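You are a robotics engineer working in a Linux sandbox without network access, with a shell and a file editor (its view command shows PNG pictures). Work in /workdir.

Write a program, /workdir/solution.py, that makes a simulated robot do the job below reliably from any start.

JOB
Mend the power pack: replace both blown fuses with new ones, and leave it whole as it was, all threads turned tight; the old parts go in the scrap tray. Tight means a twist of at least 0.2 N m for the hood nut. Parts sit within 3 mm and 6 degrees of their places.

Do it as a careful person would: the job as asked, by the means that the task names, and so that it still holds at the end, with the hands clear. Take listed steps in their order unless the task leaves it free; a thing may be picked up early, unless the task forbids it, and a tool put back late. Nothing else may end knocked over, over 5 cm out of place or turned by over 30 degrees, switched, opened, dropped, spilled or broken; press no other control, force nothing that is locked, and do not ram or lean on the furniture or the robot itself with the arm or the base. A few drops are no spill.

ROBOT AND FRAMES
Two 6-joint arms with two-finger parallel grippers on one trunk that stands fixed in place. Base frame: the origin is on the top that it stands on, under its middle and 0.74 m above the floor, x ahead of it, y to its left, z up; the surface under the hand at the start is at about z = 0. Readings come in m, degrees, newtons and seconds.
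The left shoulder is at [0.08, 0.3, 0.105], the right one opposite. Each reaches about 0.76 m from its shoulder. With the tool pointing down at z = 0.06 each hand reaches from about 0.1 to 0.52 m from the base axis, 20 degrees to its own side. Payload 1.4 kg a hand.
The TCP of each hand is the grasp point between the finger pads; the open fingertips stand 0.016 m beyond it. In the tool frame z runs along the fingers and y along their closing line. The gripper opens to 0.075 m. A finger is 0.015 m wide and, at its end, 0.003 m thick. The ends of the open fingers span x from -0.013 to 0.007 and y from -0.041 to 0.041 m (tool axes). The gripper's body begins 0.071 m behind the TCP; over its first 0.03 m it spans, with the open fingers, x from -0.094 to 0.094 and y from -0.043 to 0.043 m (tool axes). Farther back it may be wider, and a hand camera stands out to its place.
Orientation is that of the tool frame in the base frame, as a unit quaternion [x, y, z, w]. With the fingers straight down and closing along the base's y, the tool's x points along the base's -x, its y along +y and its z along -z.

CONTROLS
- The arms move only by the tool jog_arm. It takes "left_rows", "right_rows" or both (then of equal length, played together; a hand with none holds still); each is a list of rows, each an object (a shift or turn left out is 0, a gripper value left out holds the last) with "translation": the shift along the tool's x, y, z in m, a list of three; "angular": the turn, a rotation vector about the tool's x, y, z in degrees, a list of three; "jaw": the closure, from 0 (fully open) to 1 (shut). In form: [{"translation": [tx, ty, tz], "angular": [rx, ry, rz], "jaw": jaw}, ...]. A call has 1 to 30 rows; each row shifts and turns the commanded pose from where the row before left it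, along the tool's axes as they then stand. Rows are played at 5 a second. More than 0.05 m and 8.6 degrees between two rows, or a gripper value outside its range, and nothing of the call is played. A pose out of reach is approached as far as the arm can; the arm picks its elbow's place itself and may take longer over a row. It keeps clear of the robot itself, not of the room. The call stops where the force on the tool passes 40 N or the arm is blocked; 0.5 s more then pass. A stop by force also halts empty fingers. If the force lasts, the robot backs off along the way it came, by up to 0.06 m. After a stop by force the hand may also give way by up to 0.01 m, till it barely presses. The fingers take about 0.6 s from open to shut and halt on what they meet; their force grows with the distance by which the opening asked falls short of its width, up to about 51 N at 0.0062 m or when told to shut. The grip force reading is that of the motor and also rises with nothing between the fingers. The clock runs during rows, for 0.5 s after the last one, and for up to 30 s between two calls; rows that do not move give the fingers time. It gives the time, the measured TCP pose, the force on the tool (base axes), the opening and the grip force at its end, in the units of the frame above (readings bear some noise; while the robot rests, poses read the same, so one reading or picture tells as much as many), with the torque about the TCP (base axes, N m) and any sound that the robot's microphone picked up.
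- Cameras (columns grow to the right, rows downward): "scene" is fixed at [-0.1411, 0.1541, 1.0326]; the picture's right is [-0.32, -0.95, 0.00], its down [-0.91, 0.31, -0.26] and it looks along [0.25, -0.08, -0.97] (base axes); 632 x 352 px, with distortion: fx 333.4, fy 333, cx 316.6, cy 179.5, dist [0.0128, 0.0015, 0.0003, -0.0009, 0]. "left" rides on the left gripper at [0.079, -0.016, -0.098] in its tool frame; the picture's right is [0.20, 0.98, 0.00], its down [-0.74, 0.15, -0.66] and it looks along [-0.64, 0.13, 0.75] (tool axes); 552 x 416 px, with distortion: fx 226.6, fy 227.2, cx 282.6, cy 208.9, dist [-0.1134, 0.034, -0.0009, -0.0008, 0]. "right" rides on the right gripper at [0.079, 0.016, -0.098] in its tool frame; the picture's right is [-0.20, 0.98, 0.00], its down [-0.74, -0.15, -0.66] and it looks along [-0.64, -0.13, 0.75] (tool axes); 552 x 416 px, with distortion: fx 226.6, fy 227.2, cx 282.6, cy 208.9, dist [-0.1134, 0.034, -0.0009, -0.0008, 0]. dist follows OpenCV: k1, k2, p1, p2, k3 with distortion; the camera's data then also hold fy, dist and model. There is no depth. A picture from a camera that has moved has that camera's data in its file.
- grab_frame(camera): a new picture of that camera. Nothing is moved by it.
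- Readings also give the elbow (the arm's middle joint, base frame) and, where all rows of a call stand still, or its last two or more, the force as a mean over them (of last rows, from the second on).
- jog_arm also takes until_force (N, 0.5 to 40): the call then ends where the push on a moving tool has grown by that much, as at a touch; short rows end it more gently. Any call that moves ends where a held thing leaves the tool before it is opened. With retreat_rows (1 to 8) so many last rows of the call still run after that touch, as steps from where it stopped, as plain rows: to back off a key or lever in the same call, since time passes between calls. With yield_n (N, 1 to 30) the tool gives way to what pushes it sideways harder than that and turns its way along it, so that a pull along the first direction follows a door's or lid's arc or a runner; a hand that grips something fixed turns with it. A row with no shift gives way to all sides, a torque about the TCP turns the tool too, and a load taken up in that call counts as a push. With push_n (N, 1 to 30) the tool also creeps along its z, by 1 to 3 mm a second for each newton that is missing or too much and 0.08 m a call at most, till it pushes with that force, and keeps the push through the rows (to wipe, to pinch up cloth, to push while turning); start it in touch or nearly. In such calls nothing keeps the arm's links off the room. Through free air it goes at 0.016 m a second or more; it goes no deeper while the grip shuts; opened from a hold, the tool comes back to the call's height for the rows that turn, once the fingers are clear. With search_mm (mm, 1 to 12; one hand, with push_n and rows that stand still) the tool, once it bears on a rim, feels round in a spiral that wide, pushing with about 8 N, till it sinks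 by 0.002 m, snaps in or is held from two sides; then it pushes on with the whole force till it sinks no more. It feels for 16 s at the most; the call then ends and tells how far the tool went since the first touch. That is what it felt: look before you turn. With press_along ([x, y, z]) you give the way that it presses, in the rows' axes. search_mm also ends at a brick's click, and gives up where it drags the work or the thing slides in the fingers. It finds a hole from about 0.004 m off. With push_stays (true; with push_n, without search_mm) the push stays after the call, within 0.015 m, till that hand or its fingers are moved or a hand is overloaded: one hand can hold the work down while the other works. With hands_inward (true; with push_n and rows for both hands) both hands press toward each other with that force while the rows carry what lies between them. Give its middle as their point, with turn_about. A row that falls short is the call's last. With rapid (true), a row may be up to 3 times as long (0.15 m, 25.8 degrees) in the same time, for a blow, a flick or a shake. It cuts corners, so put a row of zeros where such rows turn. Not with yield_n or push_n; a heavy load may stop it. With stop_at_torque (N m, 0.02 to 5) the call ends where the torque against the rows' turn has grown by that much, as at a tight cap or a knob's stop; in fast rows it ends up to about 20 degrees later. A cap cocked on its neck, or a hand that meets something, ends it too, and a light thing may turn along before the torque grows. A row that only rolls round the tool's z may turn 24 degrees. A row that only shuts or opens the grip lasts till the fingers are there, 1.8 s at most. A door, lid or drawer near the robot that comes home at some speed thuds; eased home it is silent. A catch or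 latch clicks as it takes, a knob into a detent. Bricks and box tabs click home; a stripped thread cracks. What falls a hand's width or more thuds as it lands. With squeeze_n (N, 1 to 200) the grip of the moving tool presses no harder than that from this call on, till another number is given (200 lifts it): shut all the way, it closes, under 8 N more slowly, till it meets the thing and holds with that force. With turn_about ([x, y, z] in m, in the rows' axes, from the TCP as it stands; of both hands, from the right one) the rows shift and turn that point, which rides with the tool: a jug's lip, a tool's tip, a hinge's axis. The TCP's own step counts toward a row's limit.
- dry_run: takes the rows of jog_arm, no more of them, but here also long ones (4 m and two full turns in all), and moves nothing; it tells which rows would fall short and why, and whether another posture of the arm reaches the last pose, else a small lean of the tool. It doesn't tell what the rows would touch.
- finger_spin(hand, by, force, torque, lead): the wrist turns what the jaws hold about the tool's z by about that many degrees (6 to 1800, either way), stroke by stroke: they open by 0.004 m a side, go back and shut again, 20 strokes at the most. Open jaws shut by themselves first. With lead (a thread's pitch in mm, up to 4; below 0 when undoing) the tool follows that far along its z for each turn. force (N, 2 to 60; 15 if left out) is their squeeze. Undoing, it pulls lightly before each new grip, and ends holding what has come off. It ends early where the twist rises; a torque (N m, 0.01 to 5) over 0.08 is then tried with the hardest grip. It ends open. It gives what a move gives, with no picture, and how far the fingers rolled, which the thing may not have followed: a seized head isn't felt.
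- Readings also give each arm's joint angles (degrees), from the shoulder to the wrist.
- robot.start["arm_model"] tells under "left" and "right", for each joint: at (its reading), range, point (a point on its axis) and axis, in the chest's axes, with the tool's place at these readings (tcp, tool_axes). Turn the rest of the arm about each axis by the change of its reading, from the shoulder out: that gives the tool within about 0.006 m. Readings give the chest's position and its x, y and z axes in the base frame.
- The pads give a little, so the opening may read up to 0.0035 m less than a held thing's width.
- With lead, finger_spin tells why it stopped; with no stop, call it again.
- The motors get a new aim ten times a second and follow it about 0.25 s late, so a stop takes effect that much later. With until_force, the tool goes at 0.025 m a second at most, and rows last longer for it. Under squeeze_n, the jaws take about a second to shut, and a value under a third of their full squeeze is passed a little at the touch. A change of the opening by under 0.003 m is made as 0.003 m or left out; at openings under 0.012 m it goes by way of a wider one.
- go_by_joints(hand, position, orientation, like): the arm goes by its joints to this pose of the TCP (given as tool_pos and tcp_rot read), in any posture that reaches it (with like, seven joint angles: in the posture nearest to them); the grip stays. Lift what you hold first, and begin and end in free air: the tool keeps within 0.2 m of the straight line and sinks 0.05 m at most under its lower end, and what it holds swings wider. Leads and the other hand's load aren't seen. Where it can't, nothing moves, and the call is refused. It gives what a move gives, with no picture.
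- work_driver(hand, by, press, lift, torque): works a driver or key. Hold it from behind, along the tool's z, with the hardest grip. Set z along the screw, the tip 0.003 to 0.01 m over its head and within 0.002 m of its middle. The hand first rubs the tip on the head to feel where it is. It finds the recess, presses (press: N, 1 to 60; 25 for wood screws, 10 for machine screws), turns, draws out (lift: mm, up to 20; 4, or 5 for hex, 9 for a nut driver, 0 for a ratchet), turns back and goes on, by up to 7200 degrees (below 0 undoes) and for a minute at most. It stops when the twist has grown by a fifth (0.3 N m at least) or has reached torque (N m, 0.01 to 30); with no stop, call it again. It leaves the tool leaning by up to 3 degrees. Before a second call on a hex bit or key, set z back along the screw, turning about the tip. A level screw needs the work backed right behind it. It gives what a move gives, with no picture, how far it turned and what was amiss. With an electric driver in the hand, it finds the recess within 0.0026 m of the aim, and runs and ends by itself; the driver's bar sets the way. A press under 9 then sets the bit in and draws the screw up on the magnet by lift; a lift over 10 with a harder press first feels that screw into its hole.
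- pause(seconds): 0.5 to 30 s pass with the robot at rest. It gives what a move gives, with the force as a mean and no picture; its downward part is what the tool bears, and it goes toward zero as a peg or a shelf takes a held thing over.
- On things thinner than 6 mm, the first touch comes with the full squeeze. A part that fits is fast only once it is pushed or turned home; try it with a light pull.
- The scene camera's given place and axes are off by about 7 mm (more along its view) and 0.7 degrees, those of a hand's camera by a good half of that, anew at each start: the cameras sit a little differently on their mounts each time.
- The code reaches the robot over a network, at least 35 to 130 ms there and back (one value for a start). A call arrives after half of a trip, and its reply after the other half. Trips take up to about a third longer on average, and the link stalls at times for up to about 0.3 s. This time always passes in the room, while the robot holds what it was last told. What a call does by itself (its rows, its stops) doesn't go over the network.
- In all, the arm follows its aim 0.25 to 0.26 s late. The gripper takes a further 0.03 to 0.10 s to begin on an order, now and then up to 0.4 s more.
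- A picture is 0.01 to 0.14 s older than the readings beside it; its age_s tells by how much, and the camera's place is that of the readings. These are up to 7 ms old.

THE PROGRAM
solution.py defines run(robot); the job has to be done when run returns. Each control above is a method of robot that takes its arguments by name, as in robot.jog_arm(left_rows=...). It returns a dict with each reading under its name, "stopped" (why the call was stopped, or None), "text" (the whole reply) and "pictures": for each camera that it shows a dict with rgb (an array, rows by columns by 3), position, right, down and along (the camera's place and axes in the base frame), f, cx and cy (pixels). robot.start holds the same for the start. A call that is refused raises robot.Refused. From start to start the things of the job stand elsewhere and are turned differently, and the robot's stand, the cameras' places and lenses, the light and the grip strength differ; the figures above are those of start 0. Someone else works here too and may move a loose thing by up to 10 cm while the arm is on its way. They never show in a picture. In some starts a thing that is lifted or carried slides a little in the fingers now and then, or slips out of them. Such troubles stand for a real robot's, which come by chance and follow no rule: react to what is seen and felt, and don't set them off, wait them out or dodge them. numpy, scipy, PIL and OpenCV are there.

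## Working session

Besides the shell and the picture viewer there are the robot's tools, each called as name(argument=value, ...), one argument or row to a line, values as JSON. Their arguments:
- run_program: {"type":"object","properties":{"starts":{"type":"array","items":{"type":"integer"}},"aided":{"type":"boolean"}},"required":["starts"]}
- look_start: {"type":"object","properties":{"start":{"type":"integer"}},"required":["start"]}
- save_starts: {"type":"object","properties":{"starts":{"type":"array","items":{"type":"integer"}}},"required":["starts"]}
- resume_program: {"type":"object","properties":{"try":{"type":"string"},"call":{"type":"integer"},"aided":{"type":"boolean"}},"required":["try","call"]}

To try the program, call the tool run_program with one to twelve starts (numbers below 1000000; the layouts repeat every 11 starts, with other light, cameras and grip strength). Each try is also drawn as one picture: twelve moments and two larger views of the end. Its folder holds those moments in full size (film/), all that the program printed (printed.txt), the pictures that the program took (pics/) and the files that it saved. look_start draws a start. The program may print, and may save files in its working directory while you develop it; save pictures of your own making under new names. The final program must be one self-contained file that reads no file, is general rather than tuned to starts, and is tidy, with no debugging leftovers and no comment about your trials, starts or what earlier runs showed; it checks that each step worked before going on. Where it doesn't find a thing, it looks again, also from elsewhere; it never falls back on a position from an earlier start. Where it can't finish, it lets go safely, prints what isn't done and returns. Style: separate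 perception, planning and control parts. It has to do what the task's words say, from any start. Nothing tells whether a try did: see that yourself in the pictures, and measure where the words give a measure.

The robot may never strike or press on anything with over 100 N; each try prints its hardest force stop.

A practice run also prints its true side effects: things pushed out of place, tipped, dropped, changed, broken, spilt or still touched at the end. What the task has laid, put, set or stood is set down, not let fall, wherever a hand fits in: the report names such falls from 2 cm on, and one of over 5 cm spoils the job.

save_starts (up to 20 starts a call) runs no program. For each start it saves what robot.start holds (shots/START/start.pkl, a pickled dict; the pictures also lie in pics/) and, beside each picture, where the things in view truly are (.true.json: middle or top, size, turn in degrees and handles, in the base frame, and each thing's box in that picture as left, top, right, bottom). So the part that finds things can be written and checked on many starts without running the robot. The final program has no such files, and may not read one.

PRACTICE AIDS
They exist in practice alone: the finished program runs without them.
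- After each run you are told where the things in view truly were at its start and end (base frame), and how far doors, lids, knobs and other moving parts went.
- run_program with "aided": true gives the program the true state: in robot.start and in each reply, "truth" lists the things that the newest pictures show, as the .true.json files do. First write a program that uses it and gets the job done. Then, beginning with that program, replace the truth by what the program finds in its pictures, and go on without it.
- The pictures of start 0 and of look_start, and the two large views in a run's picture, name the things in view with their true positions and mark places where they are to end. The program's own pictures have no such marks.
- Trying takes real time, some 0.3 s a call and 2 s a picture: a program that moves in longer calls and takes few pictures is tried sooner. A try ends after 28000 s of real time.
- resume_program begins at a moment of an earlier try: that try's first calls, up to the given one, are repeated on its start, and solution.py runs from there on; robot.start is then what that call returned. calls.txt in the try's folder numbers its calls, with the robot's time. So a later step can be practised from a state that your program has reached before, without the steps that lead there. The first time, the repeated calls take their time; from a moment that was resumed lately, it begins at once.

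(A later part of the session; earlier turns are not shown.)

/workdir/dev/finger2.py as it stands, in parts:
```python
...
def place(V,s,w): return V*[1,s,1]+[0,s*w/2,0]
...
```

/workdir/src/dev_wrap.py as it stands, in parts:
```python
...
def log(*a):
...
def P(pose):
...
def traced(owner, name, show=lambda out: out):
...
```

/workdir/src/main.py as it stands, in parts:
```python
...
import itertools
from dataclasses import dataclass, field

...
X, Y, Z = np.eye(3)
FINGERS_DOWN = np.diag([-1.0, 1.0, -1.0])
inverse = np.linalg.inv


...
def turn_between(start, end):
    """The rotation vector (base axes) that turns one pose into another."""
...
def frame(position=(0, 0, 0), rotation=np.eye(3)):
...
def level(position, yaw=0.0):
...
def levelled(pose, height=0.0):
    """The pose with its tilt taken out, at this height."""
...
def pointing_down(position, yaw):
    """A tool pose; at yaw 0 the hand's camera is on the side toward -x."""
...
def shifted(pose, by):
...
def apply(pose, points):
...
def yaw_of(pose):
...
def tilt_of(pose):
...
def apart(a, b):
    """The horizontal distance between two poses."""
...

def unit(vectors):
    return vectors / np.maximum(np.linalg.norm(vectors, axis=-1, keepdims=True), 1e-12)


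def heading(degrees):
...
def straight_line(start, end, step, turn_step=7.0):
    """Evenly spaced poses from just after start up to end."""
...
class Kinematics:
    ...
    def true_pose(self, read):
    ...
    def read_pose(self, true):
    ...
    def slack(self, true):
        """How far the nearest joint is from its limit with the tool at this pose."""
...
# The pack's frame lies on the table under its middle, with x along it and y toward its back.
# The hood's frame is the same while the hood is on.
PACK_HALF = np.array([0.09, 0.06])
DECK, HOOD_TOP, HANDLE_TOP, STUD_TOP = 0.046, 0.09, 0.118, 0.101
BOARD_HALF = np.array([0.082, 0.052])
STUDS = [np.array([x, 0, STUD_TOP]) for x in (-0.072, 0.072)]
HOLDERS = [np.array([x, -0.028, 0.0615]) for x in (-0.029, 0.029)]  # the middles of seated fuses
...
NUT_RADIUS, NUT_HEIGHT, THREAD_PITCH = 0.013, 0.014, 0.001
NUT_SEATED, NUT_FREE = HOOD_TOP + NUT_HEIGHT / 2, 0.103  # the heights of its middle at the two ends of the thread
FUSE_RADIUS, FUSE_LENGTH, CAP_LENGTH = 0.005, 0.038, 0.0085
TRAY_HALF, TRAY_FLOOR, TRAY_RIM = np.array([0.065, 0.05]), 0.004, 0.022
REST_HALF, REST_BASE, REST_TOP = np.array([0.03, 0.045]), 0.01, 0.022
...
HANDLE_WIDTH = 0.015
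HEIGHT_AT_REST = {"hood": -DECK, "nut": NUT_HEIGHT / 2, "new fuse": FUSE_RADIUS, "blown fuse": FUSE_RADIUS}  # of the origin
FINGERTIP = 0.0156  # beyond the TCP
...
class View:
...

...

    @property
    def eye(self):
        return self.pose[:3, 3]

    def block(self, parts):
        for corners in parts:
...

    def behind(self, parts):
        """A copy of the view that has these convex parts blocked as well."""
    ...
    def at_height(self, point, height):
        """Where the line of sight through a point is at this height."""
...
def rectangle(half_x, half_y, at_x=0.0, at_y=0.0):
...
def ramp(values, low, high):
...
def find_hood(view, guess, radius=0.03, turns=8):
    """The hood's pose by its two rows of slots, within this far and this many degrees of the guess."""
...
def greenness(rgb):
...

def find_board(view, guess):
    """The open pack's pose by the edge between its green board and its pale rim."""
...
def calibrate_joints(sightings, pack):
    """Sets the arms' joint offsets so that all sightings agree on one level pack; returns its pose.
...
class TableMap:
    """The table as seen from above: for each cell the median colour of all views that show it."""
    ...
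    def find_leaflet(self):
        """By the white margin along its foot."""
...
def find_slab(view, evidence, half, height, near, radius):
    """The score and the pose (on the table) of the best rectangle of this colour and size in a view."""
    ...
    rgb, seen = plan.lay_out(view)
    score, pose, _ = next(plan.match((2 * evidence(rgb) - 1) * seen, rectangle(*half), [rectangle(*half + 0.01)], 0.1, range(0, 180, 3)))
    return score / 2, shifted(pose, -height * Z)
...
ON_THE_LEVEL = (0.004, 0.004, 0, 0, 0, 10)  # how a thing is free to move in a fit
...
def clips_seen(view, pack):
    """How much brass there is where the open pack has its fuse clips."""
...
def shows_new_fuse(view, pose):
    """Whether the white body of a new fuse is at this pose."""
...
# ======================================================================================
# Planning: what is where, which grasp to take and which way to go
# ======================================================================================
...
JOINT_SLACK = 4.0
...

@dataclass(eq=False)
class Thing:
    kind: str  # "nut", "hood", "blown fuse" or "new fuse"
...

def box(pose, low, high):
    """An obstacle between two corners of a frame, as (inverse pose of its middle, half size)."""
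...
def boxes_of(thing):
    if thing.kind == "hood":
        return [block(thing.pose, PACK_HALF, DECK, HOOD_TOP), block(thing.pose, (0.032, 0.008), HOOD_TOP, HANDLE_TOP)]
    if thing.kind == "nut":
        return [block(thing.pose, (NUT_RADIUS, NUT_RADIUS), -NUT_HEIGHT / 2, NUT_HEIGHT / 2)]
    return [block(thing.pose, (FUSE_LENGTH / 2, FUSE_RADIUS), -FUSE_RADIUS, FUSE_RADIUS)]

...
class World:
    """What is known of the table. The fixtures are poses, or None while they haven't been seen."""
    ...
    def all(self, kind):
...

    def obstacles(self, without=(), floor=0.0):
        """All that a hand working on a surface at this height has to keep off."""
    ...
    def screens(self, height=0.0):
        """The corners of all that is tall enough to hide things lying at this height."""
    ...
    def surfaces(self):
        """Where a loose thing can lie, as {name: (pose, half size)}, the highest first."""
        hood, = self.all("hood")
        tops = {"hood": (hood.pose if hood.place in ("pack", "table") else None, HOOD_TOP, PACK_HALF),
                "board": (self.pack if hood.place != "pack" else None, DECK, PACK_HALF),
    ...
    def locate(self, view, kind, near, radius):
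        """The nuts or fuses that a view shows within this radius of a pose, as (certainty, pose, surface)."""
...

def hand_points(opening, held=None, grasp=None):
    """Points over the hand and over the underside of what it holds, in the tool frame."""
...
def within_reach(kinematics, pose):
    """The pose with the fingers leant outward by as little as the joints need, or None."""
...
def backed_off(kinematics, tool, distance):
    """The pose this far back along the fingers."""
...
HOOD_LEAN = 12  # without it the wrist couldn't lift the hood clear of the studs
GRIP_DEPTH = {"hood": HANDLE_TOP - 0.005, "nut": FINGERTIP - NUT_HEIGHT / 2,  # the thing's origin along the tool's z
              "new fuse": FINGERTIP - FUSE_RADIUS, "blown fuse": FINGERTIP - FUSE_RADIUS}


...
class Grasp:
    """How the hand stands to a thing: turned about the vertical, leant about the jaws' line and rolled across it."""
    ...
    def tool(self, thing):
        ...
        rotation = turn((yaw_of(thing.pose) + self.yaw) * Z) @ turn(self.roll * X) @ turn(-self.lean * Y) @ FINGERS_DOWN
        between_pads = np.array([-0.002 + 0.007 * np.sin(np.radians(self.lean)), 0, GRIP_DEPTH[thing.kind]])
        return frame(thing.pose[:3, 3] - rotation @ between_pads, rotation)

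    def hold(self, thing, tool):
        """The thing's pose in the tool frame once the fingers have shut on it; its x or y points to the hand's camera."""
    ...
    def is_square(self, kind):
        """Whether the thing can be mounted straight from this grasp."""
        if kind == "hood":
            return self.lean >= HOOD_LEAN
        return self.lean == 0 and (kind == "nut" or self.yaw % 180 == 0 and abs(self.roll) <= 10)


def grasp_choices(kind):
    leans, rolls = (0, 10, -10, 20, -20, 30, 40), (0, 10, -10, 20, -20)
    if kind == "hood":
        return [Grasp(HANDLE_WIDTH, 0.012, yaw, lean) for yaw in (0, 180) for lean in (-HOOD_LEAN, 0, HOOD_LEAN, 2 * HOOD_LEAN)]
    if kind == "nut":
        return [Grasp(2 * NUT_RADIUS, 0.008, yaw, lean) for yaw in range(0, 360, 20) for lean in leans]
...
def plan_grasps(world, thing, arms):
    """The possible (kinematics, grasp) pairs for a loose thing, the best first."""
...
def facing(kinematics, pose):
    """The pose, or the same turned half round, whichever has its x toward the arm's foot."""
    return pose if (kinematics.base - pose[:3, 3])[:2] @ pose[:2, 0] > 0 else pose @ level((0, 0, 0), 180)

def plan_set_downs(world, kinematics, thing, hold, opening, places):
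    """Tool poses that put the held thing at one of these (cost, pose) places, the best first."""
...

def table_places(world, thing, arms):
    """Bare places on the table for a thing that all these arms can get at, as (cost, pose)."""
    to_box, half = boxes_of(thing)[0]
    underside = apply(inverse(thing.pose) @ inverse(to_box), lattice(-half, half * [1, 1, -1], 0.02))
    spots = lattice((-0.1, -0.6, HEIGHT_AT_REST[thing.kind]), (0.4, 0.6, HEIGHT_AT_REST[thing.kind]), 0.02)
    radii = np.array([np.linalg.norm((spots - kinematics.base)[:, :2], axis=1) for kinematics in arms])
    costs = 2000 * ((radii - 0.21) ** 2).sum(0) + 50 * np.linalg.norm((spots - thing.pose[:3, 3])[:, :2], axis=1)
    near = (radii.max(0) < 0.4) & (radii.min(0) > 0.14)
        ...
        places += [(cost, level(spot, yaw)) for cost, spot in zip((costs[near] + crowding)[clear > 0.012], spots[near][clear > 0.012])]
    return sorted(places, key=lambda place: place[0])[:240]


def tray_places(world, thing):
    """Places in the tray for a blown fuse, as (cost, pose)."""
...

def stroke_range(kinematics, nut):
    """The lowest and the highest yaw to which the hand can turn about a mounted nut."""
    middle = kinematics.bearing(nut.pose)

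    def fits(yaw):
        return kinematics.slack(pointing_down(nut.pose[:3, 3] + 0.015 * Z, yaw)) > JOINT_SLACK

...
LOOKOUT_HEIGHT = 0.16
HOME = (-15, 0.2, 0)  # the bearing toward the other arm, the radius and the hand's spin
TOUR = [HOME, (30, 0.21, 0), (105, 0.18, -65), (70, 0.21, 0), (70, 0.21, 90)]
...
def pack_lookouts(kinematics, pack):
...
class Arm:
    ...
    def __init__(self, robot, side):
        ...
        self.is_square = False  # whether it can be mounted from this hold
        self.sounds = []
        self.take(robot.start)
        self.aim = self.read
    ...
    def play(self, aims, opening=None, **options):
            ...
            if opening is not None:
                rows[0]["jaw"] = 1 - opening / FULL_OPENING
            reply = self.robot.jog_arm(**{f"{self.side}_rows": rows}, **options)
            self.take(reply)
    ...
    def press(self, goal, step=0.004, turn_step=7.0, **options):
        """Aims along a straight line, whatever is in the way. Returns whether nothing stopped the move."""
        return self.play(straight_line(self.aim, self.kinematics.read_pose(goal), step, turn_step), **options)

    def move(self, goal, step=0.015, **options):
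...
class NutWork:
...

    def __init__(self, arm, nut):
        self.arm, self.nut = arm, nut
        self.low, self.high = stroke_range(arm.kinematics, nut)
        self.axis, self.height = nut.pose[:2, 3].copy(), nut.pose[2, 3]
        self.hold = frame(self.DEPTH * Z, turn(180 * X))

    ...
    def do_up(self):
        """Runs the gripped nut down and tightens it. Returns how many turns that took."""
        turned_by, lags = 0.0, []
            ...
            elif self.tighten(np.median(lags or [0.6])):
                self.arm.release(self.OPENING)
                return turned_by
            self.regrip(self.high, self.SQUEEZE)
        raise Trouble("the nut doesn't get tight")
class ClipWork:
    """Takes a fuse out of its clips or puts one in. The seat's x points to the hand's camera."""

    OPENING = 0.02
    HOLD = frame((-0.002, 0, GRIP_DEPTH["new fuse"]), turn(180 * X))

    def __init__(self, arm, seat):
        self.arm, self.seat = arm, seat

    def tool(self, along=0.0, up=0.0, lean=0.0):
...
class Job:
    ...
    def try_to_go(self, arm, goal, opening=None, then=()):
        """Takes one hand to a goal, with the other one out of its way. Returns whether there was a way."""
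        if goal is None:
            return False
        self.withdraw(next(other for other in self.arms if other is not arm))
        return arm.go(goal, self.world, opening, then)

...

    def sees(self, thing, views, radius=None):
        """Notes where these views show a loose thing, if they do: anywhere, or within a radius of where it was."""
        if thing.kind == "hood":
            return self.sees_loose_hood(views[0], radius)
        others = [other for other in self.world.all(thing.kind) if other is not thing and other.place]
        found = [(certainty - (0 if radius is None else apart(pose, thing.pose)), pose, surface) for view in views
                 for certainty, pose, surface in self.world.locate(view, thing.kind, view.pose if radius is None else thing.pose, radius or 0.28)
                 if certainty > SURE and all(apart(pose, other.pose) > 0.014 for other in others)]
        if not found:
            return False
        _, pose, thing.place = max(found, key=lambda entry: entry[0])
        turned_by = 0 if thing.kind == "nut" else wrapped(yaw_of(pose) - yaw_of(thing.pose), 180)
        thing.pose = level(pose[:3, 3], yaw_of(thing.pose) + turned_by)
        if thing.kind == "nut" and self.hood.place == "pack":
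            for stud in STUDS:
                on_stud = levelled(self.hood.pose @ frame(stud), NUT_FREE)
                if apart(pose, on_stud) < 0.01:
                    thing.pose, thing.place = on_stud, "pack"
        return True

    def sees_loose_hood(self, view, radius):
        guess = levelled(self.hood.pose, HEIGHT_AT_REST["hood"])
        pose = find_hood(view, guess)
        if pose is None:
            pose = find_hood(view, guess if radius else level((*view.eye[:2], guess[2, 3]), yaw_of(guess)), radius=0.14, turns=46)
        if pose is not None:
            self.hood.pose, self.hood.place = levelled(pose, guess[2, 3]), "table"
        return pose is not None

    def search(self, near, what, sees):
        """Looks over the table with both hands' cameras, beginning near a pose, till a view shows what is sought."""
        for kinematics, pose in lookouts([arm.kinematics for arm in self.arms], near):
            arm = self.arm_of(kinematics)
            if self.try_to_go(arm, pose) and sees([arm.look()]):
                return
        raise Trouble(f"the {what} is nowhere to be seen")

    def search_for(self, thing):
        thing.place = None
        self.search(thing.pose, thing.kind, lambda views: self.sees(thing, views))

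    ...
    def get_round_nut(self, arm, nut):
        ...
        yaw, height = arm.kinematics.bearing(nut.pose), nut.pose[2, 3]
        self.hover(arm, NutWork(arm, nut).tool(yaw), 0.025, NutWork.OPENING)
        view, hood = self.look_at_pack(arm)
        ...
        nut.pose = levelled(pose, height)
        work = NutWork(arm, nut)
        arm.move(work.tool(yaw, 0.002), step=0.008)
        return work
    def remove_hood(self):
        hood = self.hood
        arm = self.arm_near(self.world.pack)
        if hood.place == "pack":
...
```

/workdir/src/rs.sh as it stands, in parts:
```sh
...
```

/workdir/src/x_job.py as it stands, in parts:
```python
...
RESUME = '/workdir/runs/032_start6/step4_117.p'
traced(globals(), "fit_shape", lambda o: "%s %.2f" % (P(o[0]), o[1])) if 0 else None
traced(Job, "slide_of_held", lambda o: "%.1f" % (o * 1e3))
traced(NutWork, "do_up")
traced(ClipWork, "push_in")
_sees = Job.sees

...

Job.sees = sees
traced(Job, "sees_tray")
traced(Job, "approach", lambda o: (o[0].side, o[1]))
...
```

```bash
cd /workdir/src && mkdir -p ../bak && cp p*.py ../bak/ && python3 - <<'E'
# ---------------- geometry
s=open('p1_geometry.py').read()
s=s.replace('''def unit(vectors):''','''def aligned(pose, like):
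    """The pose, or the same turned half round, whichever is more like another."""
    return pose if pose[:2, 0] @ like[:2, 0] >= 0 else pose @ HALF_TURN


def unit(vectors):''')
s=s.replace('''FINGERS_DOWN = np.diag([-1.0, 1.0, -1.0])
''','''FINGERS_DOWN = np.diag([-1.0, 1.0, -1.0])
HALF_TURN = np.diag([-1.0, -1.0, 1.0, 1.0])
''')
s=s.replace("FUSE_RADIUS, FUSE_LENGTH, CAP_LENGTH = 0.005, 0.038, 0.0085","FUSE_RADIUS, FUSE_LENGTH = 0.005, 0.038")
s=s.replace("# The hood's frame is the same while the hood is on.","# The hood's frame has the same origin while the hood is on.")
p=open('p3_planning.py').read()
a=p.index('def box(pose');b=p.index('@dataclass\nclass World')
boxes=p[a:b]
s=s.rstrip('\n')+'\n\n\n'+boxes
open('p1_geometry.py','w').write(s)

# ---------------- world model moves to perception
c=p.index('def hand_points(')
world=p[b:c]
p=p[:p.index('@dataclass(eq=False)')]+p[c:]
p=p.replace("# Planning: what is where, which grasp to take and which way to go","# Planning: which grasp to take, where to set things down and which way to go")
p=p.replace('''GRIP_DEPTH = {"hood": HANDLE_TOP - 0.005, "nut": FINGERTIP - NUT_HEIGHT / 2,  # the thing's origin along the tool's z
              "new fuse": FINGERTIP - FUSE_RADIUS, "blown fuse": FINGERTIP - FUSE_RADIUS}
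''','''HOOD_GRIP_HEIGHT = HANDLE_TOP - 0.005
''')
p=p.replace('''        between_pads = np.array([-0.002 + 0.007 * np.sin(np.radians(self.lean)), 0, GRIP_DEPTH[thing.kind]])
        return frame(thing.pose[:3, 3] - rotation @ between_pads, rotation)
''','''        if thing.kind == "hood":
            return frame(apply(thing.pose, HOOD_GRIP_HEIGHT * Z), rotation) @ frame(0.004 * X)
        between_pads = np.array([-0.002 + 0.007 * np.sin(np.radians(self.lean)), 0, FINGERTIP - HEIGHT_AT_REST[thing.kind]])
        return frame(thing.pose[:3, 3] - rotation @ between_pads, rotation)
''')
p=p.replace('''            return self.lean >= HOOD_LEAN
''','''            return self.lean == HOOD_LEAN and self.yaw == 0
''')
p=p.replace('''def grasp_choices(kind):
    leans, rolls = (0, 10, -10, 20, -20, 30, 40), (0, 10, -10, 20, -20)
    if kind == "hood":
        return [Grasp(HANDLE_WIDTH, 0.012, yaw, lean) for yaw in (0, 180) for lean in (-HOOD_LEAN, 0, HOOD_LEAN, 2 * HOOD_LEAN)]
''','''HOOD_GRASP = Grasp(HANDLE_WIDTH, 0.012, 0, HOOD_LEAN)


def grasp_choices(kind):
    leans, rolls = (0, 10, -10, 20, -20, 30, 40), (0, 10, -10, 20, -20)
    if kind == "hood":
        return [replace(HOOD_GRASP, yaw=yaw, lean=lean * HOOD_LEAN) for yaw in (0, 180) for lean in (-1, 0, 1, 2)]
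''')
p=p.replace("return pose if (kinematics.base - pose[:3, 3])[:2] @ pose[:2, 0] > 0 else pose @ level((0, 0, 0), 180)","return aligned(pose, level((0, 0, 0), kinematics.bearing(pose) + 180))")
p=p.replace('''def table_places(world, thing, arms):
    """Bare places on the table for a thing that all these arms can get at, as (cost, pose)."""
''','''def table_places(world, thing, giver, taker):
    """Bare places on the table where one arm can put a thing and another, or the same, can take it squarely, as (cost, pose)."""
''')
p=p.replace("for kinematics in arms])\n    costs","for kinematics in {giver, taker}])\n    costs")
p=p.replace('''    return sorted(places, key=lambda place: place[0])[:240]
''','''    square = [grasp for grasp in grasp_choices(thing.kind) if grasp.is_square(thing.kind) and not grasp.roll]
    good = ((cost, pose) for cost, pose in sorted(places, key=lambda place: place[0])
            if any(taker.slack(grasp.tool(Thing(thing.kind, pose))) > 2 * JOINT_SLACK for grasp in square))
    return list(itertools.islice(good, 240))
''')
open('p3_planning.py','w').write(p)

q=open('p2_perception.py').read()
q=q.replace("[rectangle(*half + 0.01)], 0.1, range(0, 180, 3)))","[rectangle(*half + 0.01)], 0.115, range(0, 180, 3)))")
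world=world.replace('''    def obstacles(self''','''    @property
    def hood(self):
        return self.all("hood")[0]

    def obstacles(self''').replace('''        hood, = self.all("hood")
''','''        hood = self.hood
''')
world=world.rstrip('\n')+'''

    def sees(self, thing, views, radius=None):
        """Notes where these views show a loose thing, if they do: anywhere, or within a radius of where it was."""
        if thing.kind == "hood":
            return self.sees_loose_hood(views[0])
        others = [other.pose for other in self.all(thing.kind) if other is not thing and other.place]
        found = []
        for view in views:
            for certainty, pose, surface in self.locate(view, thing.kind, thing.pose if radius else view.pose, radius or 0.28):
                expected = thing.place is not None and apart(pose, thing.pose) < 0.006
                if certainty + 0.15 * expected > SURE and all(apart(frame(view.at_height(pose[:3, 3], other[2, 3])), other) > 0.014 for other in others):
                    found.append((certainty + 0.3 * expected, pose, surface))
        if not found:
            return False
        _, pose, thing.place = max(found, key=lambda entry: entry[0])
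        thing.pose = level(pose[:3, 3], yaw_of(thing.pose)) if thing.kind == "nut" else aligned(pose, thing.pose)
        for stud in STUDS if thing.kind == "nut" else ():
            if thing.place in ("hood", "board") and apart(pose, self.pack @ frame(stud)) < 0.01:
                thing.pose, thing.place = levelled(self.pack @ frame(stud), NUT_FREE), "pack"
        return True

    def sees_loose_hood(self, view):
        guess = levelled(self.hood.pose, HEIGHT_AT_REST["hood"])
        pose = find_hood(view, guess)
        if pose is None:
            pose = find_hood(view, guess, radius=0.16, turns=46)
        if pose is not None:
            self.hood.pose, self.hood.place = levelled(pose, guess[2, 3]), "table"
        return pose is not None

    def sees_tray(self, views):
        """Notes where these views show the tray, if they do. What lies in it has moved with it."""
        score, tray = max((find_slab(view.behind(self.screens()), redness, TRAY_HALF, TRAY_RIM / 2, view.eye, 0.22) for view in views),
                          key=lambda found: found[0])
        if score < 0.5:
            return False
        if self.tray is not None:
            tray = aligned(tray, self.tray)
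            self.move_things(("tray",), tray @ inverse(self.tray))
        self.tray = tray
        return True

    def sight_pack(self, view, far=False):
        """The pack's pose in this view, by its hood or its board, or None. It is sought near where it was, or farther off."""
        if self.hood.place == "pack":
            pose = find_hood(view, self.pack, *((0.14, 46) if far else (0.02, 4)))
        else:
            _, guess = find_slab(view, boardness, BOARD_HALF, DECK, self.pack[:3, 3], 0.12) if far else (None, self.pack)
            pose = find_board(view, aligned(guess, self.pack))
        if pose is not None:
            self.move_things(("pack", "board"), levelled(pose) @ inverse(self.pack))
            self.pack = levelled(pose)
        return pose

    def move_things(self, places, motion):
        for thing in self.things:
            if thing.place in places:
                thing.pose = motion @ thing.pose

    def mount(self, thing, seat):
        thing.seat, thing.pose, thing.place = seat, self.pack @ seat, "pack"

    def turn_pack_round(self):
        """The pack's front is where its back was taken to be."""
        self.pack = self.pack @ HALF_TURN
        for thing in self.things:
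            thing.seat = HALF_TURN @ thing.seat

    def free_seats(self, seats, but):
        """Those of these places on the pack that no other thing is mounted in."""
        taken = [thing.pose for thing in self.things if thing.place == "pack" and thing not in (but, self.hood)]
        return [seat for seat in seats if all(apart(self.pack @ seat, pose) > 0.02 for pose in taken)]

'''
q=q.rstrip('\n')+'''


# ---- what is where -------------------------------------------------------------------

SURE = 0.42  # the certainty from which a sighting of a nut or a fuse counts


@dataclass(eq=False)
class Thing:
    kind: str  # "nut", "hood", "blown fuse" or "new fuse"
    pose: np.ndarray = field(default_factory=frame)
    place: str = None  # "pack" (mounted), "hand" or the surface that it lies on; None while that isn't known
    seat: np.ndarray = field(default_factory=frame)  # where it is mounted, in the pack's frame


'''+world+'\n'
q=q.replace('''def find_board(view''','''def boardness(rgb):
    return ramp(greenness(rgb), 0.1, 0.25)


def find_board(view''')
open('p2_perception.py','w').write(q)
h=open('p0_head.py').read().replace("dataclass, field","dataclass, field, replace");open('p0_head.py','w').write(h)

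c=open('p4_control.py').read()
c=c.replace('''GRIP_DEPTH["new fuse"]''','FINGERTIP - FUSE_RADIUS')
c=c.replace('''        self.sounds = []
        self.take(robot.start)''','''        self.is_shut = False
        self.sounds = []
        self.take(robot.start)''')
c=c.replace('''                rows[0]["jaw"] = 1 - opening / FULL_OPENING
''','''                rows[0]["jaw"], self.is_shut = 1 - opening / FULL_OPENING, opening == 0
''')
c=c.replace('''        return self.play(straight_line(self.aim, self.kinematics.read_pose(goal), step, turn_step), **options)
''','''        if goal is None:
            raise Trouble(f"the {self.side} hand doesn't reach that far")
        return self.play(straight_line(self.aim, self.kinematics.read_pose(goal), step, turn_step), **options)
''')
c=c.replace('''        """Runs the gripped nut down and tightens it. Returns how many turns that took."""''','''        """Runs the gripped nut down and tightens it. Returns whether it got as far as its seat."""''')
c=c.replace('''                self.arm.release(self.OPENING)
                return turned_by
''','''                self.arm.release(self.OPENING)
                return self.height < NUT_SEATED + 1.5 * THREAD_PITCH
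''')
open('p4_control.py','w').write(c)
E
cat > p5_job.py <<'E'
# ======================================================================================
# The job
# ======================================================================================

ATTEMPTS = 8
HOOD_LIFT = 0.063
NUT_SEATS = [frame((*stud[:2], NUT_SEATED)) for stud in STUDS]
FUSE_SEATS = [frame(holder) for holder in HOLDERS]


class Job:
    def __init__(self, robot):
        self.troubles = (Trouble, robot.Refused)
        self.arms = [Arm(robot, side) for side in ("left", "right")]
        self.hood = Thing("hood")
        self.nuts, self.blown, self.new = ([Thing(kind), Thing(kind)] for kind in ("nut", "blown fuse", "new fuse"))
        self.world = World(things=[self.hood, *self.nuts, *self.blown, *self.new])
        self.views = []  # of the first look round
        self.tours = 0

    def steps(self):
        """All that is to be done, as (what, how, with which thing)."""
        def twice(what, how, things):
            return [(what.format(which), how, thing) for which, thing in zip(("first", "second"), things)]

        return [("draw the hands back", self.draw_back),
                ("find the pack", self.find_pack),
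                ("find the tray and the new fuses", self.map_table),
                *twice("take the {} nut off", self.remove_nut, self.nuts),
                ("take the hood off", self.open_pack),
                *twice("put the {} blown fuse in the tray", self.scrap_fuse, self.blown),
                *twice("fit the {} new fuse", self.fit_fuse, self.new),
                ("put the hood back", self.fit_hood),
                *twice("screw the {} nut tight", self.fit_nut, self.nuts)]

    def attempt(self, what, how, *things):
        """Does one step, starting it afresh from wherever things are after a trouble. Returns whether it got done."""
        for failures in range(ATTEMPTS):
            try:
                if failures:
                    self.get_clear()
                how(*things)
                return True
            except self.troubles as trouble:
                print(f"Trying to {what}: {trouble}.")
        return False

    # ---- moving ----------------------------------------------------------------------

    def arm_of(self, kinematics):
        return next(arm for arm in self.arms if arm.kinematics is kinematics)

    def arm_near(self, pose):
        return min(self.arms, key=lambda arm: apart(pose, frame(arm.kinematics.base)))

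    def withdraw(self, arm):
        home = station(arm.kinematics, *HOME)
        if apart(arm.pose, home) > 0.03 and not arm.go(home, self.world):
            raise Trouble(f"the {arm.side} hand finds no way back")

    def try_to_go(self, arm, goal, opening=None, then=()):
        """Takes one hand to a goal, with the other one out of its way. Returns whether there was a way."""
        if goal is None:
            return False
        self.withdraw(next(other for other in self.arms if other is not arm))
        return arm.go(goal, self.world, opening, then)

    def hover(self, arm, tool, height, opening=None):
        """Takes a hand to above a pose on the pack."""
        if not self.try_to_go(arm, within_reach(arm.kinematics, shifted(tool, height * Z)), opening):
            raise Trouble(f"the {arm.side} hand finds no way to the pack")

    def get_clear(self):
        """Lets go of what is mounted and lifts the hands out of where they were at work."""
        for arm in self.arms:
            arm.stop_pressing()
            if arm.is_shut and arm.held is None:
                arm.release(arm.opening + 0.012)
            rise = min(HOOD_LIFT, LOOKOUT_HEIGHT + 0.017 * (arm.held is self.hood) - arm.pose[2, 3])
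            if rise > 0.01:
                arm.move(within_reach(arm.kinematics, shifted(arm.pose, rise * Z)), step=0.008)

    def draw_back(self):
        for arm in self.arms:
            arm.leave_start()

    def finish(self):
        for arm in self.arms:
            if arm.held is not None:
                self.park(arm)
            self.withdraw(arm)

    def let_go(self):
        """Lowers what is still held onto whatever is under it."""
        for arm in self.arms:
            if arm.held is not None:
                arm.press(shifted(arm.pose, (HEIGHT_AT_REST[arm.held.kind] - arm.held.pose[2, 3] - 0.007) * Z), until_force=6)
                arm.stop_pressing()
                arm.release(arm.opening + 0.012)
                arm.back_off(0.05)

    # ---- looking ---------------------------------------------------------------------

    def find_pack(self):
        """Looks round, finds the pack and measures the joints' offsets on it."""
        shots, sightings = [], []
        aside = (0, 12, -12, 22, -22)[self.tours % 5]
        self.tours += 1
        for arm, (bearing, radius, spin) in itertools.product(self.arms, TOUR):
            if self.try_to_go(arm, station(arm.kinematics, bearing + aside / 2, radius, spin - aside), FULL_OPENING):
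                shots.append((arm, arm.read, arm.look()))
        pack = find_pack([view for _, _, view in shots])
        if pack is None:
            raise Trouble("the pack is not in sight")
        self.note_closed_pack(pack)
        for arm in reversed(self.arms):
            for pose in pack_lookouts(arm.kinematics, pack):
                if self.try_to_go(arm, pose):
                    shots.append((arm, arm.read, arm.look()))
                    hood = find_hood(shots[-1][2], pack, radius=0.05)
                    if hood is not None:
                        sightings.append((arm.kinematics, arm.read, inverse(hood) @ arm.pose))
            if sum(kinematics is arm.kinematics for kinematics, _, _ in sightings) < 2:
                raise Trouble(f"the {arm.side} camera doesn't make out the hood")
        self.note_closed_pack(calibrate_joints(sightings, pack))
        for arm, read, view in shots:
            view.pose = arm.kinematics.true_pose(read) @ arm.mount
        self.views = [view for _, _, view in shots]

    def note_closed_pack(self, pose):
        """Its front is taken to face the robot till it is open. The hood's x points away from the arm that lifts it."""
        world = self.world
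        world.pack = aligned(pose, level((0, 0, 0), -90))
        world.mount(self.hood, inverse(world.pack) @ facing(self.arm_near(pose).kinematics, pose) @ HALF_TURN)
        for nut, seat in zip(self.nuts, NUT_SEATS):
            world.mount(nut, seat)

    def map_table(self):
        world = self.world
        world.table = TableMap([view.behind(world.screens()) for view in self.views])
        world.leaflet = world.table.find_leaflet()
        score, rest = max((find_slab(view.behind(world.screens()), woodenness, REST_HALF, REST_BASE, view.eye, 0.2)
                           for view in self.views), key=lambda found: found[0])
        world.rest = rest if score > 0.72 else None
        if not world.sees_tray(self.views):
            self.search(world.pack, "tray", world.sees_tray)
        for fuse in self.new:
            fuse.pose = world.pack
            if not world.sees(fuse, self.views):
                self.search_for(fuse)

    def search(self, near, what, sees):
        """Looks over the table with both hands' cameras, beginning near a pose, till a view shows what is sought."""
        for kinematics, pose in lookouts([arm.kinematics for arm in self.arms], near):
            arm = self.arm_of(kinematics)
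            if self.try_to_go(arm, pose) and sees([arm.look()]):
                return
        raise Trouble(f"the {what} is nowhere to be seen")

    def search_for(self, thing):
        thing.place = None
        self.search(thing.pose, thing.kind, lambda views: self.world.sees(thing, views))

    def look_at_pack(self, arm):
        """A view, and the pack's pose as this arm has it in this posture."""
        world, known = self.world, self.world.pack
        for by in (0, 0.015 * Z, 0.02 * X, -0.04 * X):
            if np.any(by):
                arm.move(within_reach(arm.kinematics, shifted(arm.pose, by)))
            view = arm.look()
            pose = world.sight_pack(view)
            if pose is None:
                pose = world.sight_pack(view, far=True)
            if pose is not None and apart(pose, known) < 0.015:
                return view, pose
            if pose is not None:
                raise Trouble("the pack has been moved")
        self.get_clear()
        self.search(known, "pack", lambda views: world.sight_pack(views[0], far=True) is not None)
        raise Trouble(f"the {arm.side} camera didn't make out the pack")

    def slide_of_held(self, arm, view):
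        """Measures where the held thing is in the fingers. Returns by how much that has changed."""
        thing = arm.held
        if thing.kind == "hood":
            pose = find_hood(view, thing.pose, radius=0.015, turns=4)
        else:
            along_pads = np.abs(arm.hold[0, :3].round())
            pose, share = fit_shape(view, thing.kind, thing.pose, (*0.003 * along_pads, 0, 0, 0))
            pose = pose if share > 0.35 else None
        if pose is None:
            return np.inf
        slide = np.linalg.norm(pose[:3, 3] - thing.pose[:3, 3])
        arm.carry(thing, inverse(arm.pose) @ pose, arm.is_square)
        return slide

    # ---- picking up and setting down -------------------------------------------------

    def approach(self, thing, arms):
        """Takes a hand to just short of a loose thing, for the best grasp that can be reached."""
        for some in (arms, [arm for arm in self.arms if arm not in arms]):
            for _, _, kinematics, grasp in plan_grasps(self.world, thing, [arm.kinematics for arm in some])[:30]:
                arm, tool = self.arm_of(kinematics), grasp.tool(thing)
                if self.try_to_go(arm, backed_off(kinematics, tool, 0.05), grasp.opening, then=[tool]):
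                    return arm, grasp
        raise Trouble(f"no hand gets at the {thing.kind}")

    def close_in(self, arm, grasp, thing):
        """Comes down on a thing in stages, looking at each. Returns whether it is still where the grasp was planned."""
        planned = thing.pose
        for distance in (0.025, 0.01, None):
            if not self.world.sees(thing, [arm.look()], 0.13):
                thing.place = None
                return False
            if np.linalg.norm(thing.pose[:3, 3] - planned[:3, 3]) > 0.009 or np.linalg.norm(turn_between(planned, thing.pose)) > 15:
                return False
            if distance is not None:
                goal = grasp.tool(thing) @ frame(-distance * Z)
                arm.move(goal, step=0.008)
                arm.settle(goal)
        return True

    def pick_up(self, thing, arms):
        """Picks up a loose thing, with one of these arms if they can. Returns the arm."""
        for _ in range(ATTEMPTS):
            if thing.place is None:
                self.search_for(thing)
            if thing.place == "pack":
                raise Trouble(f"the {thing.kind} sits on the pack")
            arm, grasp = self.approach(thing, arms)
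            if self.close_in(arm, grasp, thing):
                break
            arm.back_off(0.04)
        else:
            raise Trouble(f"the {thing.kind} isn't where it was seen")
        tool = grasp.tool(thing)
        if thing.kind == "hood":
            arm.move(tool)
        else:
            thing.pose = shifted(thing.pose, (arm.touch(tool) - grasp.standoff) * Z)
        self.take_hold(arm, grasp, thing)
        arm.back_off(0.04)
        return arm

    def take_hold(self, arm, grasp, thing):
        arm.grip(NutWork.SQUEEZE if thing.kind == "nut" else 200)
        check_width(arm, grasp.width, thing.kind)
        arm.carry(thing, grasp.hold(thing, arm.pose), grasp.is_square(thing.kind))
        self.slide_of_held(arm, arm.look())

    def set_down(self, arm, places, surface, still_there=lambda: True):
        """Sets the held thing down at the best of these places, unless a last look from above speaks against it."""
        thing, world = arm.held, self.world
        opening = arm.opening + 0.012
        for tool in plan_set_downs(world, arm.kinematics, thing, arm.hold, opening, places)[:30]:
            if self.try_to_go(arm, backed_off(arm.kinematics, tool, 0.05), then=[tool]):
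                break
        else:
            raise Trouble(f"there is no place for the {thing.kind}")
        if not still_there():
            return
        arm.move(shifted(tool, 0.012 * Z))
        if arm.touch(tool) > 0.008:
            raise Trouble(f"something is in the way of the {thing.kind}")
        arm.release(opening, surface)
        thing.pose = levelled(thing.pose, world.surfaces()[surface][0][2, 3] + HEIGHT_AT_REST[thing.kind])
        arm.back_off(0.05)
        if not world.sees(thing, [arm.look()], 0.13):
            self.search_for(thing)

    def park(self, arm, taker=None):
        """Sets the held thing down on the table, within reach of the arm that is to take it from there."""
        self.set_down(arm, table_places(self.world, arm.held, arm.kinematics, (taker or arm).kinematics), "table")

    def fetch(self, thing, arms, square=True):
        """Gets a loose thing into one of these hands, by way of the table if the first grasp won't do. Returns the arm."""
        for _ in range(ATTEMPTS):
            arm = next((arm for arm in self.arms if arm.held is thing), None) or self.pick_up(thing, arms)
            if arm in arms and (arm.is_square or not square):
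                return arm
            self.park(arm, arm if arm in arms else arms[0])
        raise Trouble(f"there is no good grasp of the {thing.kind}")

    def put_aside(self, thing, arm):
        for _ in range(ATTEMPTS):
            if thing.place == "table":
                return
            self.park(self.fetch(thing, [arm], square=False))
        raise Trouble(f"the {thing.kind} doesn't stay on the table")

    # ---- taking the pack apart -------------------------------------------------------

    def remove_nut(self, nut):
        arm = self.arm_near(self.world.pack @ nut.seat)
        if nut.place == "pack":
            self.get_round_nut(arm, nut).undo()
            arm.back_off(0.02)
        self.put_aside(nut, arm)

    def get_round_nut(self, arm, nut):
        """Brings the open fingers down on both sides of a nut on its stud."""
        yaw = arm.kinematics.bearing(nut.pose)
        self.hover(arm, NutWork(arm, nut).tool(yaw), 0.025, NutWork.OPENING)
        view, pack = self.look_at_pack(arm)
        pose, share = fit_shape(view, "nut", pack @ inverse(self.world.pack) @ nut.pose, ON_THE_LEVEL)
        if share < 0.4:
            nut.place = None
            raise Trouble("the nut isn't on its stud")
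        nut.pose = levelled(pose, nut.pose[2, 3])
        work = NutWork(arm, nut)
        arm.move(work.tool(yaw, 0.002), step=0.008)
        return work

    def remove_hood(self):
        """Ends with a look at the open pack from where the hood is held over it, and returns that."""
        hood, world = self.hood, self.world
        arm = self.arm_near(world.pack)
        if hood.place == "pack":
            self.hover(arm, HOOD_GRASP.tool(hood), 0.03, HOOD_GRASP.opening)
            hood.pose = self.look_at_pack(arm)[1] @ hood.seat
            arm.move(HOOD_GRASP.tool(hood), step=0.008)
            arm.settle(HOOD_GRASP.tool(hood), tolerance=0.001)
            self.take_hold(arm, HOOD_GRASP, hood)
            arm.move(shifted(arm.pose, HOOD_LIFT * Z), step=0.007)
            self.slide_of_held(arm, arm.look())
        self.put_aside(hood, arm)
        self.hover(arm, HOOD_GRASP.tool(Thing("hood", world.pack @ hood.seat)), 0.045, FULL_OPENING)
        return self.look_at_pack(arm)

    def open_pack(self):
        """The clips tell which side is the pack's front."""
        view, pack = self.remove_hood()
        if clips_seen(view, pack @ HALF_TURN) > clips_seen(view, pack):
            self.world.turn_pack_round()
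        for fuse, seat in zip(self.blown, FUSE_SEATS):
            self.world.mount(fuse, seat)

    def scrap_fuse(self, fuse):
        world = self.world
        arm = self.arm_near(world.tray)
        if fuse.place == "pack":
            self.pull_fuse(arm, fuse)
        for _ in range(ATTEMPTS):
            if fuse.place == "tray":
                return
            self.fetch(fuse, [arm], square=False)
            self.set_down(arm, tray_places(world, fuse), "tray", lambda: self.tray_unmoved(arm))
        raise Trouble("the blown fuse doesn't get into the tray")

    def pull_fuse(self, arm, fuse):
        self.hover(arm, ClipWork(arm, fuse.pose).tool(), 0.03, ClipWork.OPENING)
        goal = ClipWork(arm, self.look_at_pack(arm)[1] @ fuse.seat).tool(up=0.013)
        arm.move(goal, step=0.008)
        arm.settle(goal)
        ClipWork(arm, self.look_at_pack(arm)[1] @ fuse.seat).pull(fuse)

    def tray_unmoved(self, arm):
        known = self.world.tray
        if not self.world.sees_tray([arm.look()]):
            self.search(known, "tray", self.world.sees_tray)
            return False
        return apart(known, self.world.tray) < 0.008 and np.linalg.norm(turn_between(known, self.world.tray)) < 10

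    # ---- putting it together again ---------------------------------------------------

    def fit_fuse(self, fuse):
        world = self.world
        if fuse.place != "pack":
            arm = self.fetch(fuse, self.arms)
            fuse.seat = min(world.free_seats(FUSE_SEATS, fuse), key=lambda seat: apart(world.pack @ seat, frame(arm.kinematics.base)))
            self.insert_fuse(arm, fuse)
        else:
            arm = self.arm_near(fuse.pose)
            self.hover(arm, ClipWork(arm, fuse.pose).tool(), 0.03, ClipWork.OPENING)
        view, pack = self.look_at_pack(arm)
        if not shows_new_fuse(view, pack @ fuse.seat):
            fuse.place = None
            raise Trouble("the new fuse isn't in its holder")

    def insert_fuse(self, arm, fuse):
        self.hover(arm, ClipWork(arm, self.world.pack @ fuse.seat).ready(), 0.02)
        for _ in range(3):
            for _ in range(2):
                view, pack = self.look_at_pack(arm)
                if self.slide_of_held(arm, view) > 0.002:
                    arm.is_square = False
                    raise Trouble("the fuse has slid in the fingers")
                work = ClipWork(arm, pack @ fuse.seat)
                arm.move(work.ready(), step=0.008)
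                arm.settle(work.ready())
            if work.push_in():
                arm.release(work.OPENING)
                self.world.mount(fuse, fuse.seat)
                return arm.back_off(0.025)
        arm.is_square = False
        raise Trouble("the fuse doesn't go into its clips")

    def fit_hood(self):
        hood = self.hood
        arm = self.arm_near(self.world.pack)
        seat = self.remove_hood()[1] @ hood.seat
        seat = levelled(seat, seat[2, 3])
        self.fetch(hood, [arm])
        self.hover(arm, seat @ inverse(arm.hold), HOOD_LIFT)
        for radius, angle in [(0, 0)] + [(0.002, angle) for angle in range(0, 360, 60)]:
            for height in (HOOD_LIFT, 0.017)[radius > 0:]:
                if self.slide_of_held(arm, arm.look()) == np.inf:
                    raise Trouble("the hood can't be made out in the fingers")
                tool = shifted(seat, radius * heading(angle)) @ inverse(arm.hold)
                arm.move(shifted(tool, height * Z), step=0.007)
                arm.settle(shifted(tool, height * Z))
            arm.press(shifted(tool, -0.004 * Z))
            if arm.pose[2, 3] < tool[2, 3] + 0.003:
                break
        else:
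            raise Trouble("the hood doesn't go over the studs")
        arm.stop_pressing()
        arm.release(HOOD_GRASP.opening)
        self.world.mount(hood, hood.seat)
        arm.back_off(0.04)
        seen = self.look_at_pack(arm)[1]
        if seen[2, 3] - seat[2, 3] > 0.003 or tilt_of(seen) > 3:
            raise Trouble("the hood doesn't sit flat")

    def fit_nut(self, nut):
        arm = self.arm_near(self.world.pack @ nut.seat)
        if nut.place == "pack":
            work = self.get_round_nut(arm, nut)
            work.regrip(work.high, work.SQUEEZE)
        else:
            work = self.set_on_stud(arm, nut)
        if not work.do_up():
            work.undo()
            raise Trouble("the nut jammed short of its seat")
        arm.back_off(0.025)

    def set_on_stud(self, arm, nut):
        world = self.world
        self.fetch(nut, [arm])
        seat = min(world.free_seats(NUT_SEATS, nut), key=lambda seat: apart(seat, nut.seat))
        on_stud = levelled(world.pack @ seat, NUT_FREE)
        tool = level(on_stud[:3, 3], arm.kinematics.bearing(on_stud) + 180 + 30) @ inverse(arm.hold)
        self.hover(arm, tool, 0.03)
        view, pack = self.look_at_pack(arm)
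        if self.slide_of_held(arm, view) > 0.0012:
            arm.is_square = False
            raise Trouble("the nut has slid in the fingers")
        stud = levelled(seat, STUD_TOP)
        tip, share = fit_shape(view, "stud", pack @ stud, (0.0015, 0.0015, 0, 0, 0, 0), reaches=(3, 2, 1.5))
        stud = inverse(pack) @ tip if share > 0.4 else stud
        arm.move(shifted(tool, 0.012 * Z), step=0.008)
        tip = self.look_at_pack(arm)[1] @ stud
        work = NutWork(arm, nut, tip[:3, 3] + (NUT_FREE - STUD_TOP) * Z)
        work.start_thread()
        return work


def run(robot):
    job = Job(robot)
    steps = job.steps()
    while steps and job.attempt(*steps[0]):
        steps.pop(0)
    if not job.attempt("get the hands clear", job.finish):
        job.attempt("let go", job.let_go)
    print("Not done: " + "; ".join(step[0] for step in steps) if steps else "The power pack is mended.")
E
python3 - <<'E'
c=open('/workdir/src/p4_control.py').read()
c=c.replace('''    def __init__(self, arm, nut):
        self.arm, self.nut = arm, nut
        self.low, self.high = stroke_range(arm.kinematics, nut)
        self.axis, self.height = nut.pose[:2, 3].copy(), nut.pose[2, 3]
''','''    def __init__(self, arm, nut, middle):
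        self.arm, self.nut = arm, nut
        self.low, self.high = stroke_range(arm.kinematics, middle)
        self.axis, self.height = middle[:2].copy(), middle[2]
''')
c=c.replace('''    def __init__(self, arm, seat):
        self.arm, self.seat = arm, seat
''','''    def __init__(self, arm, seat):
        self.arm, self.seat = arm, facing(arm.kinematics, seat)
''')
c=c.replace('''"""Takes a fuse out of its clips or puts one in. The seat's x points to the hand's camera."""''','''"""Takes a fuse out of its clips or puts one in. `along` counts toward the hand's camera."""''')
open('/workdir/src/p4_control.py','w').write(c)
p=open('/workdir/src/p3_planning.py').read()
p=p.replace('''def stroke_range(kinematics, nut):
    """The lowest and the highest yaw to which the hand can turn about a mounted nut."""
    middle = kinematics.bearing(nut.pose)
''','''def stroke_range(kinematics, nut):
    """The lowest and the highest yaw to which the hand can turn about a nut at this point."""
    middle = kinematics.bearing(frame(nut))
''').replace("pointing_down(nut.pose[:3, 3] + 0.015 * Z, yaw)","pointing_down(nut + 0.015 * Z, yaw)")
open('/workdir/src/p3_planning.py','w').write(p)
j=open('/workdir/src/p5_job.py').read()
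j=j.replace("NutWork(arm, nut).tool(yaw)","NutWork(arm, nut, nut.pose[:3, 3]).tool(yaw)").replace("work = NutWork(arm, nut)\n","work = NutWork(arm, nut, nut.pose[:3, 3])\n")
open('/workdir/src/p5_job.py','w').write(j)
x=open('/workdir/src/x_job.py').read()
x=x.replace("_sees = Job.sees","_sees = World.sees").replace("Job.sees = sees","World.sees = sees").replace('traced(Job, "sees_tray")','traced(World, "sees_tray")')
x=x.replace('''traced(globals(), "fit_shape", lambda o: "%s %.2f" % (P(o[0]), o[1])) if 0 else None
''','''_fs = fit_shape


def fit_shape(view, kind, guess, *a, **k):
    import sys
    out = _fs(view, kind, guess, *a, **k)
    if not sys._getframe(1).f_code.co_name.startswith(("<", "find_small")):
        log("   fit_shape", kind, "moved", ((inverse(guess) @ out[0])[:3, 3] * 1e3).round(1), "%.2f" % out[1])
    return out


''')
open('/workdir/src/x_job.py','w').write(x)
E
./rs.sh; python3 -m pyflakes main.py 2>&1 | head
```

```text
python3.13: No module named pyflakes
```

run_program(
  starts=[6],
  aided=true,
)

```text
start 6: the program ran to its end; ended at 587 s after 394 calls; force stops 0; side effects: pp fuse1 is still touched; picture: runs/037_start6/film.png
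truly, at the start (base frame, m): power pack hood middle [0.135, -0.06, 0.082], turned -90.0 degrees; new fuse middle [0.0, 0.2, 0.005], turned 114.0 degrees; new fuse middle [0.1, 0.066, 0.005], turned 141.0 degrees; hood nut middle [0.135, 0.012, 0.097], turned -90.0 degrees; scrap tray top [0.19, 0.155, 0.004], turned -90.0 degrees; scrap tray middle [0.19, 0.155, 0.011], turned -90.0 degrees; power pack leaflet middle [0.454, -0.019, 0.133], turned -76.0 degrees; nail brush middle [0.46, 0.62, 0.137], turned -10.0 degrees; power pack chassis middle [0.135, -0.06, 0.051], turned -90.0 degrees; fuse rest middle [0.065, 0.145, 0.011], turned -90.0 degrees; cross screwdriver middle [0.62, 0.64, 0.135], turned -70.0 degrees
truly, at the end (base frame, m): power pack hood middle [0.285, -0.373, 0.036], turned -179.0 degrees; orange relay middle [0.169, -0.09, 0.067], turned -90.0 degrees; new fuse middle [0.0, 0.2, 0.005], turned 114.0 degrees; new fuse middle [0.104, -0.091, 0.089], turned 90.0 degrees; hood nut middle [0.258, 0.324, 0.007], turned -46.0 degrees; hood nut middle [0.264, -0.216, 0.007], turned -13.0 degrees; blown fuse middle [0.193, 0.177, 0.009], turned -61.0 degrees; blown fuse middle [0.19, 0.134, 0.009], turned -1.0 degrees; scrap tray top [0.19, 0.155, 0.004], turned -90.0 degrees; power pack chassis middle [0.135, -0.06, 0.051], turned -90.0 degrees; scrap tray middle [0.19, 0.155, 0.011], turned -90.0 degrees; fuse rest middle [0.065, 0.145, 0.011], turned -90.0 degrees; nail brush middle [0.46, 0.62, 0.137], turned -10.0 degrees; power pack leaflet middle [0.454, -0.019, 0.133], turned -76.0 degrees
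#287 Trying to fit the first new fuse: the fuse has slid in the fingers.
#331 Trying to fit the first new fuse: the fuse has slid in the fingers.
#362 Trying to fit the first new fuse: the fuse has slid in the fingers.
#394 Trying to fit the first new fuse: the fuse has slid in the fingers.
#394 FAILED 8 fit the first new fuse
```

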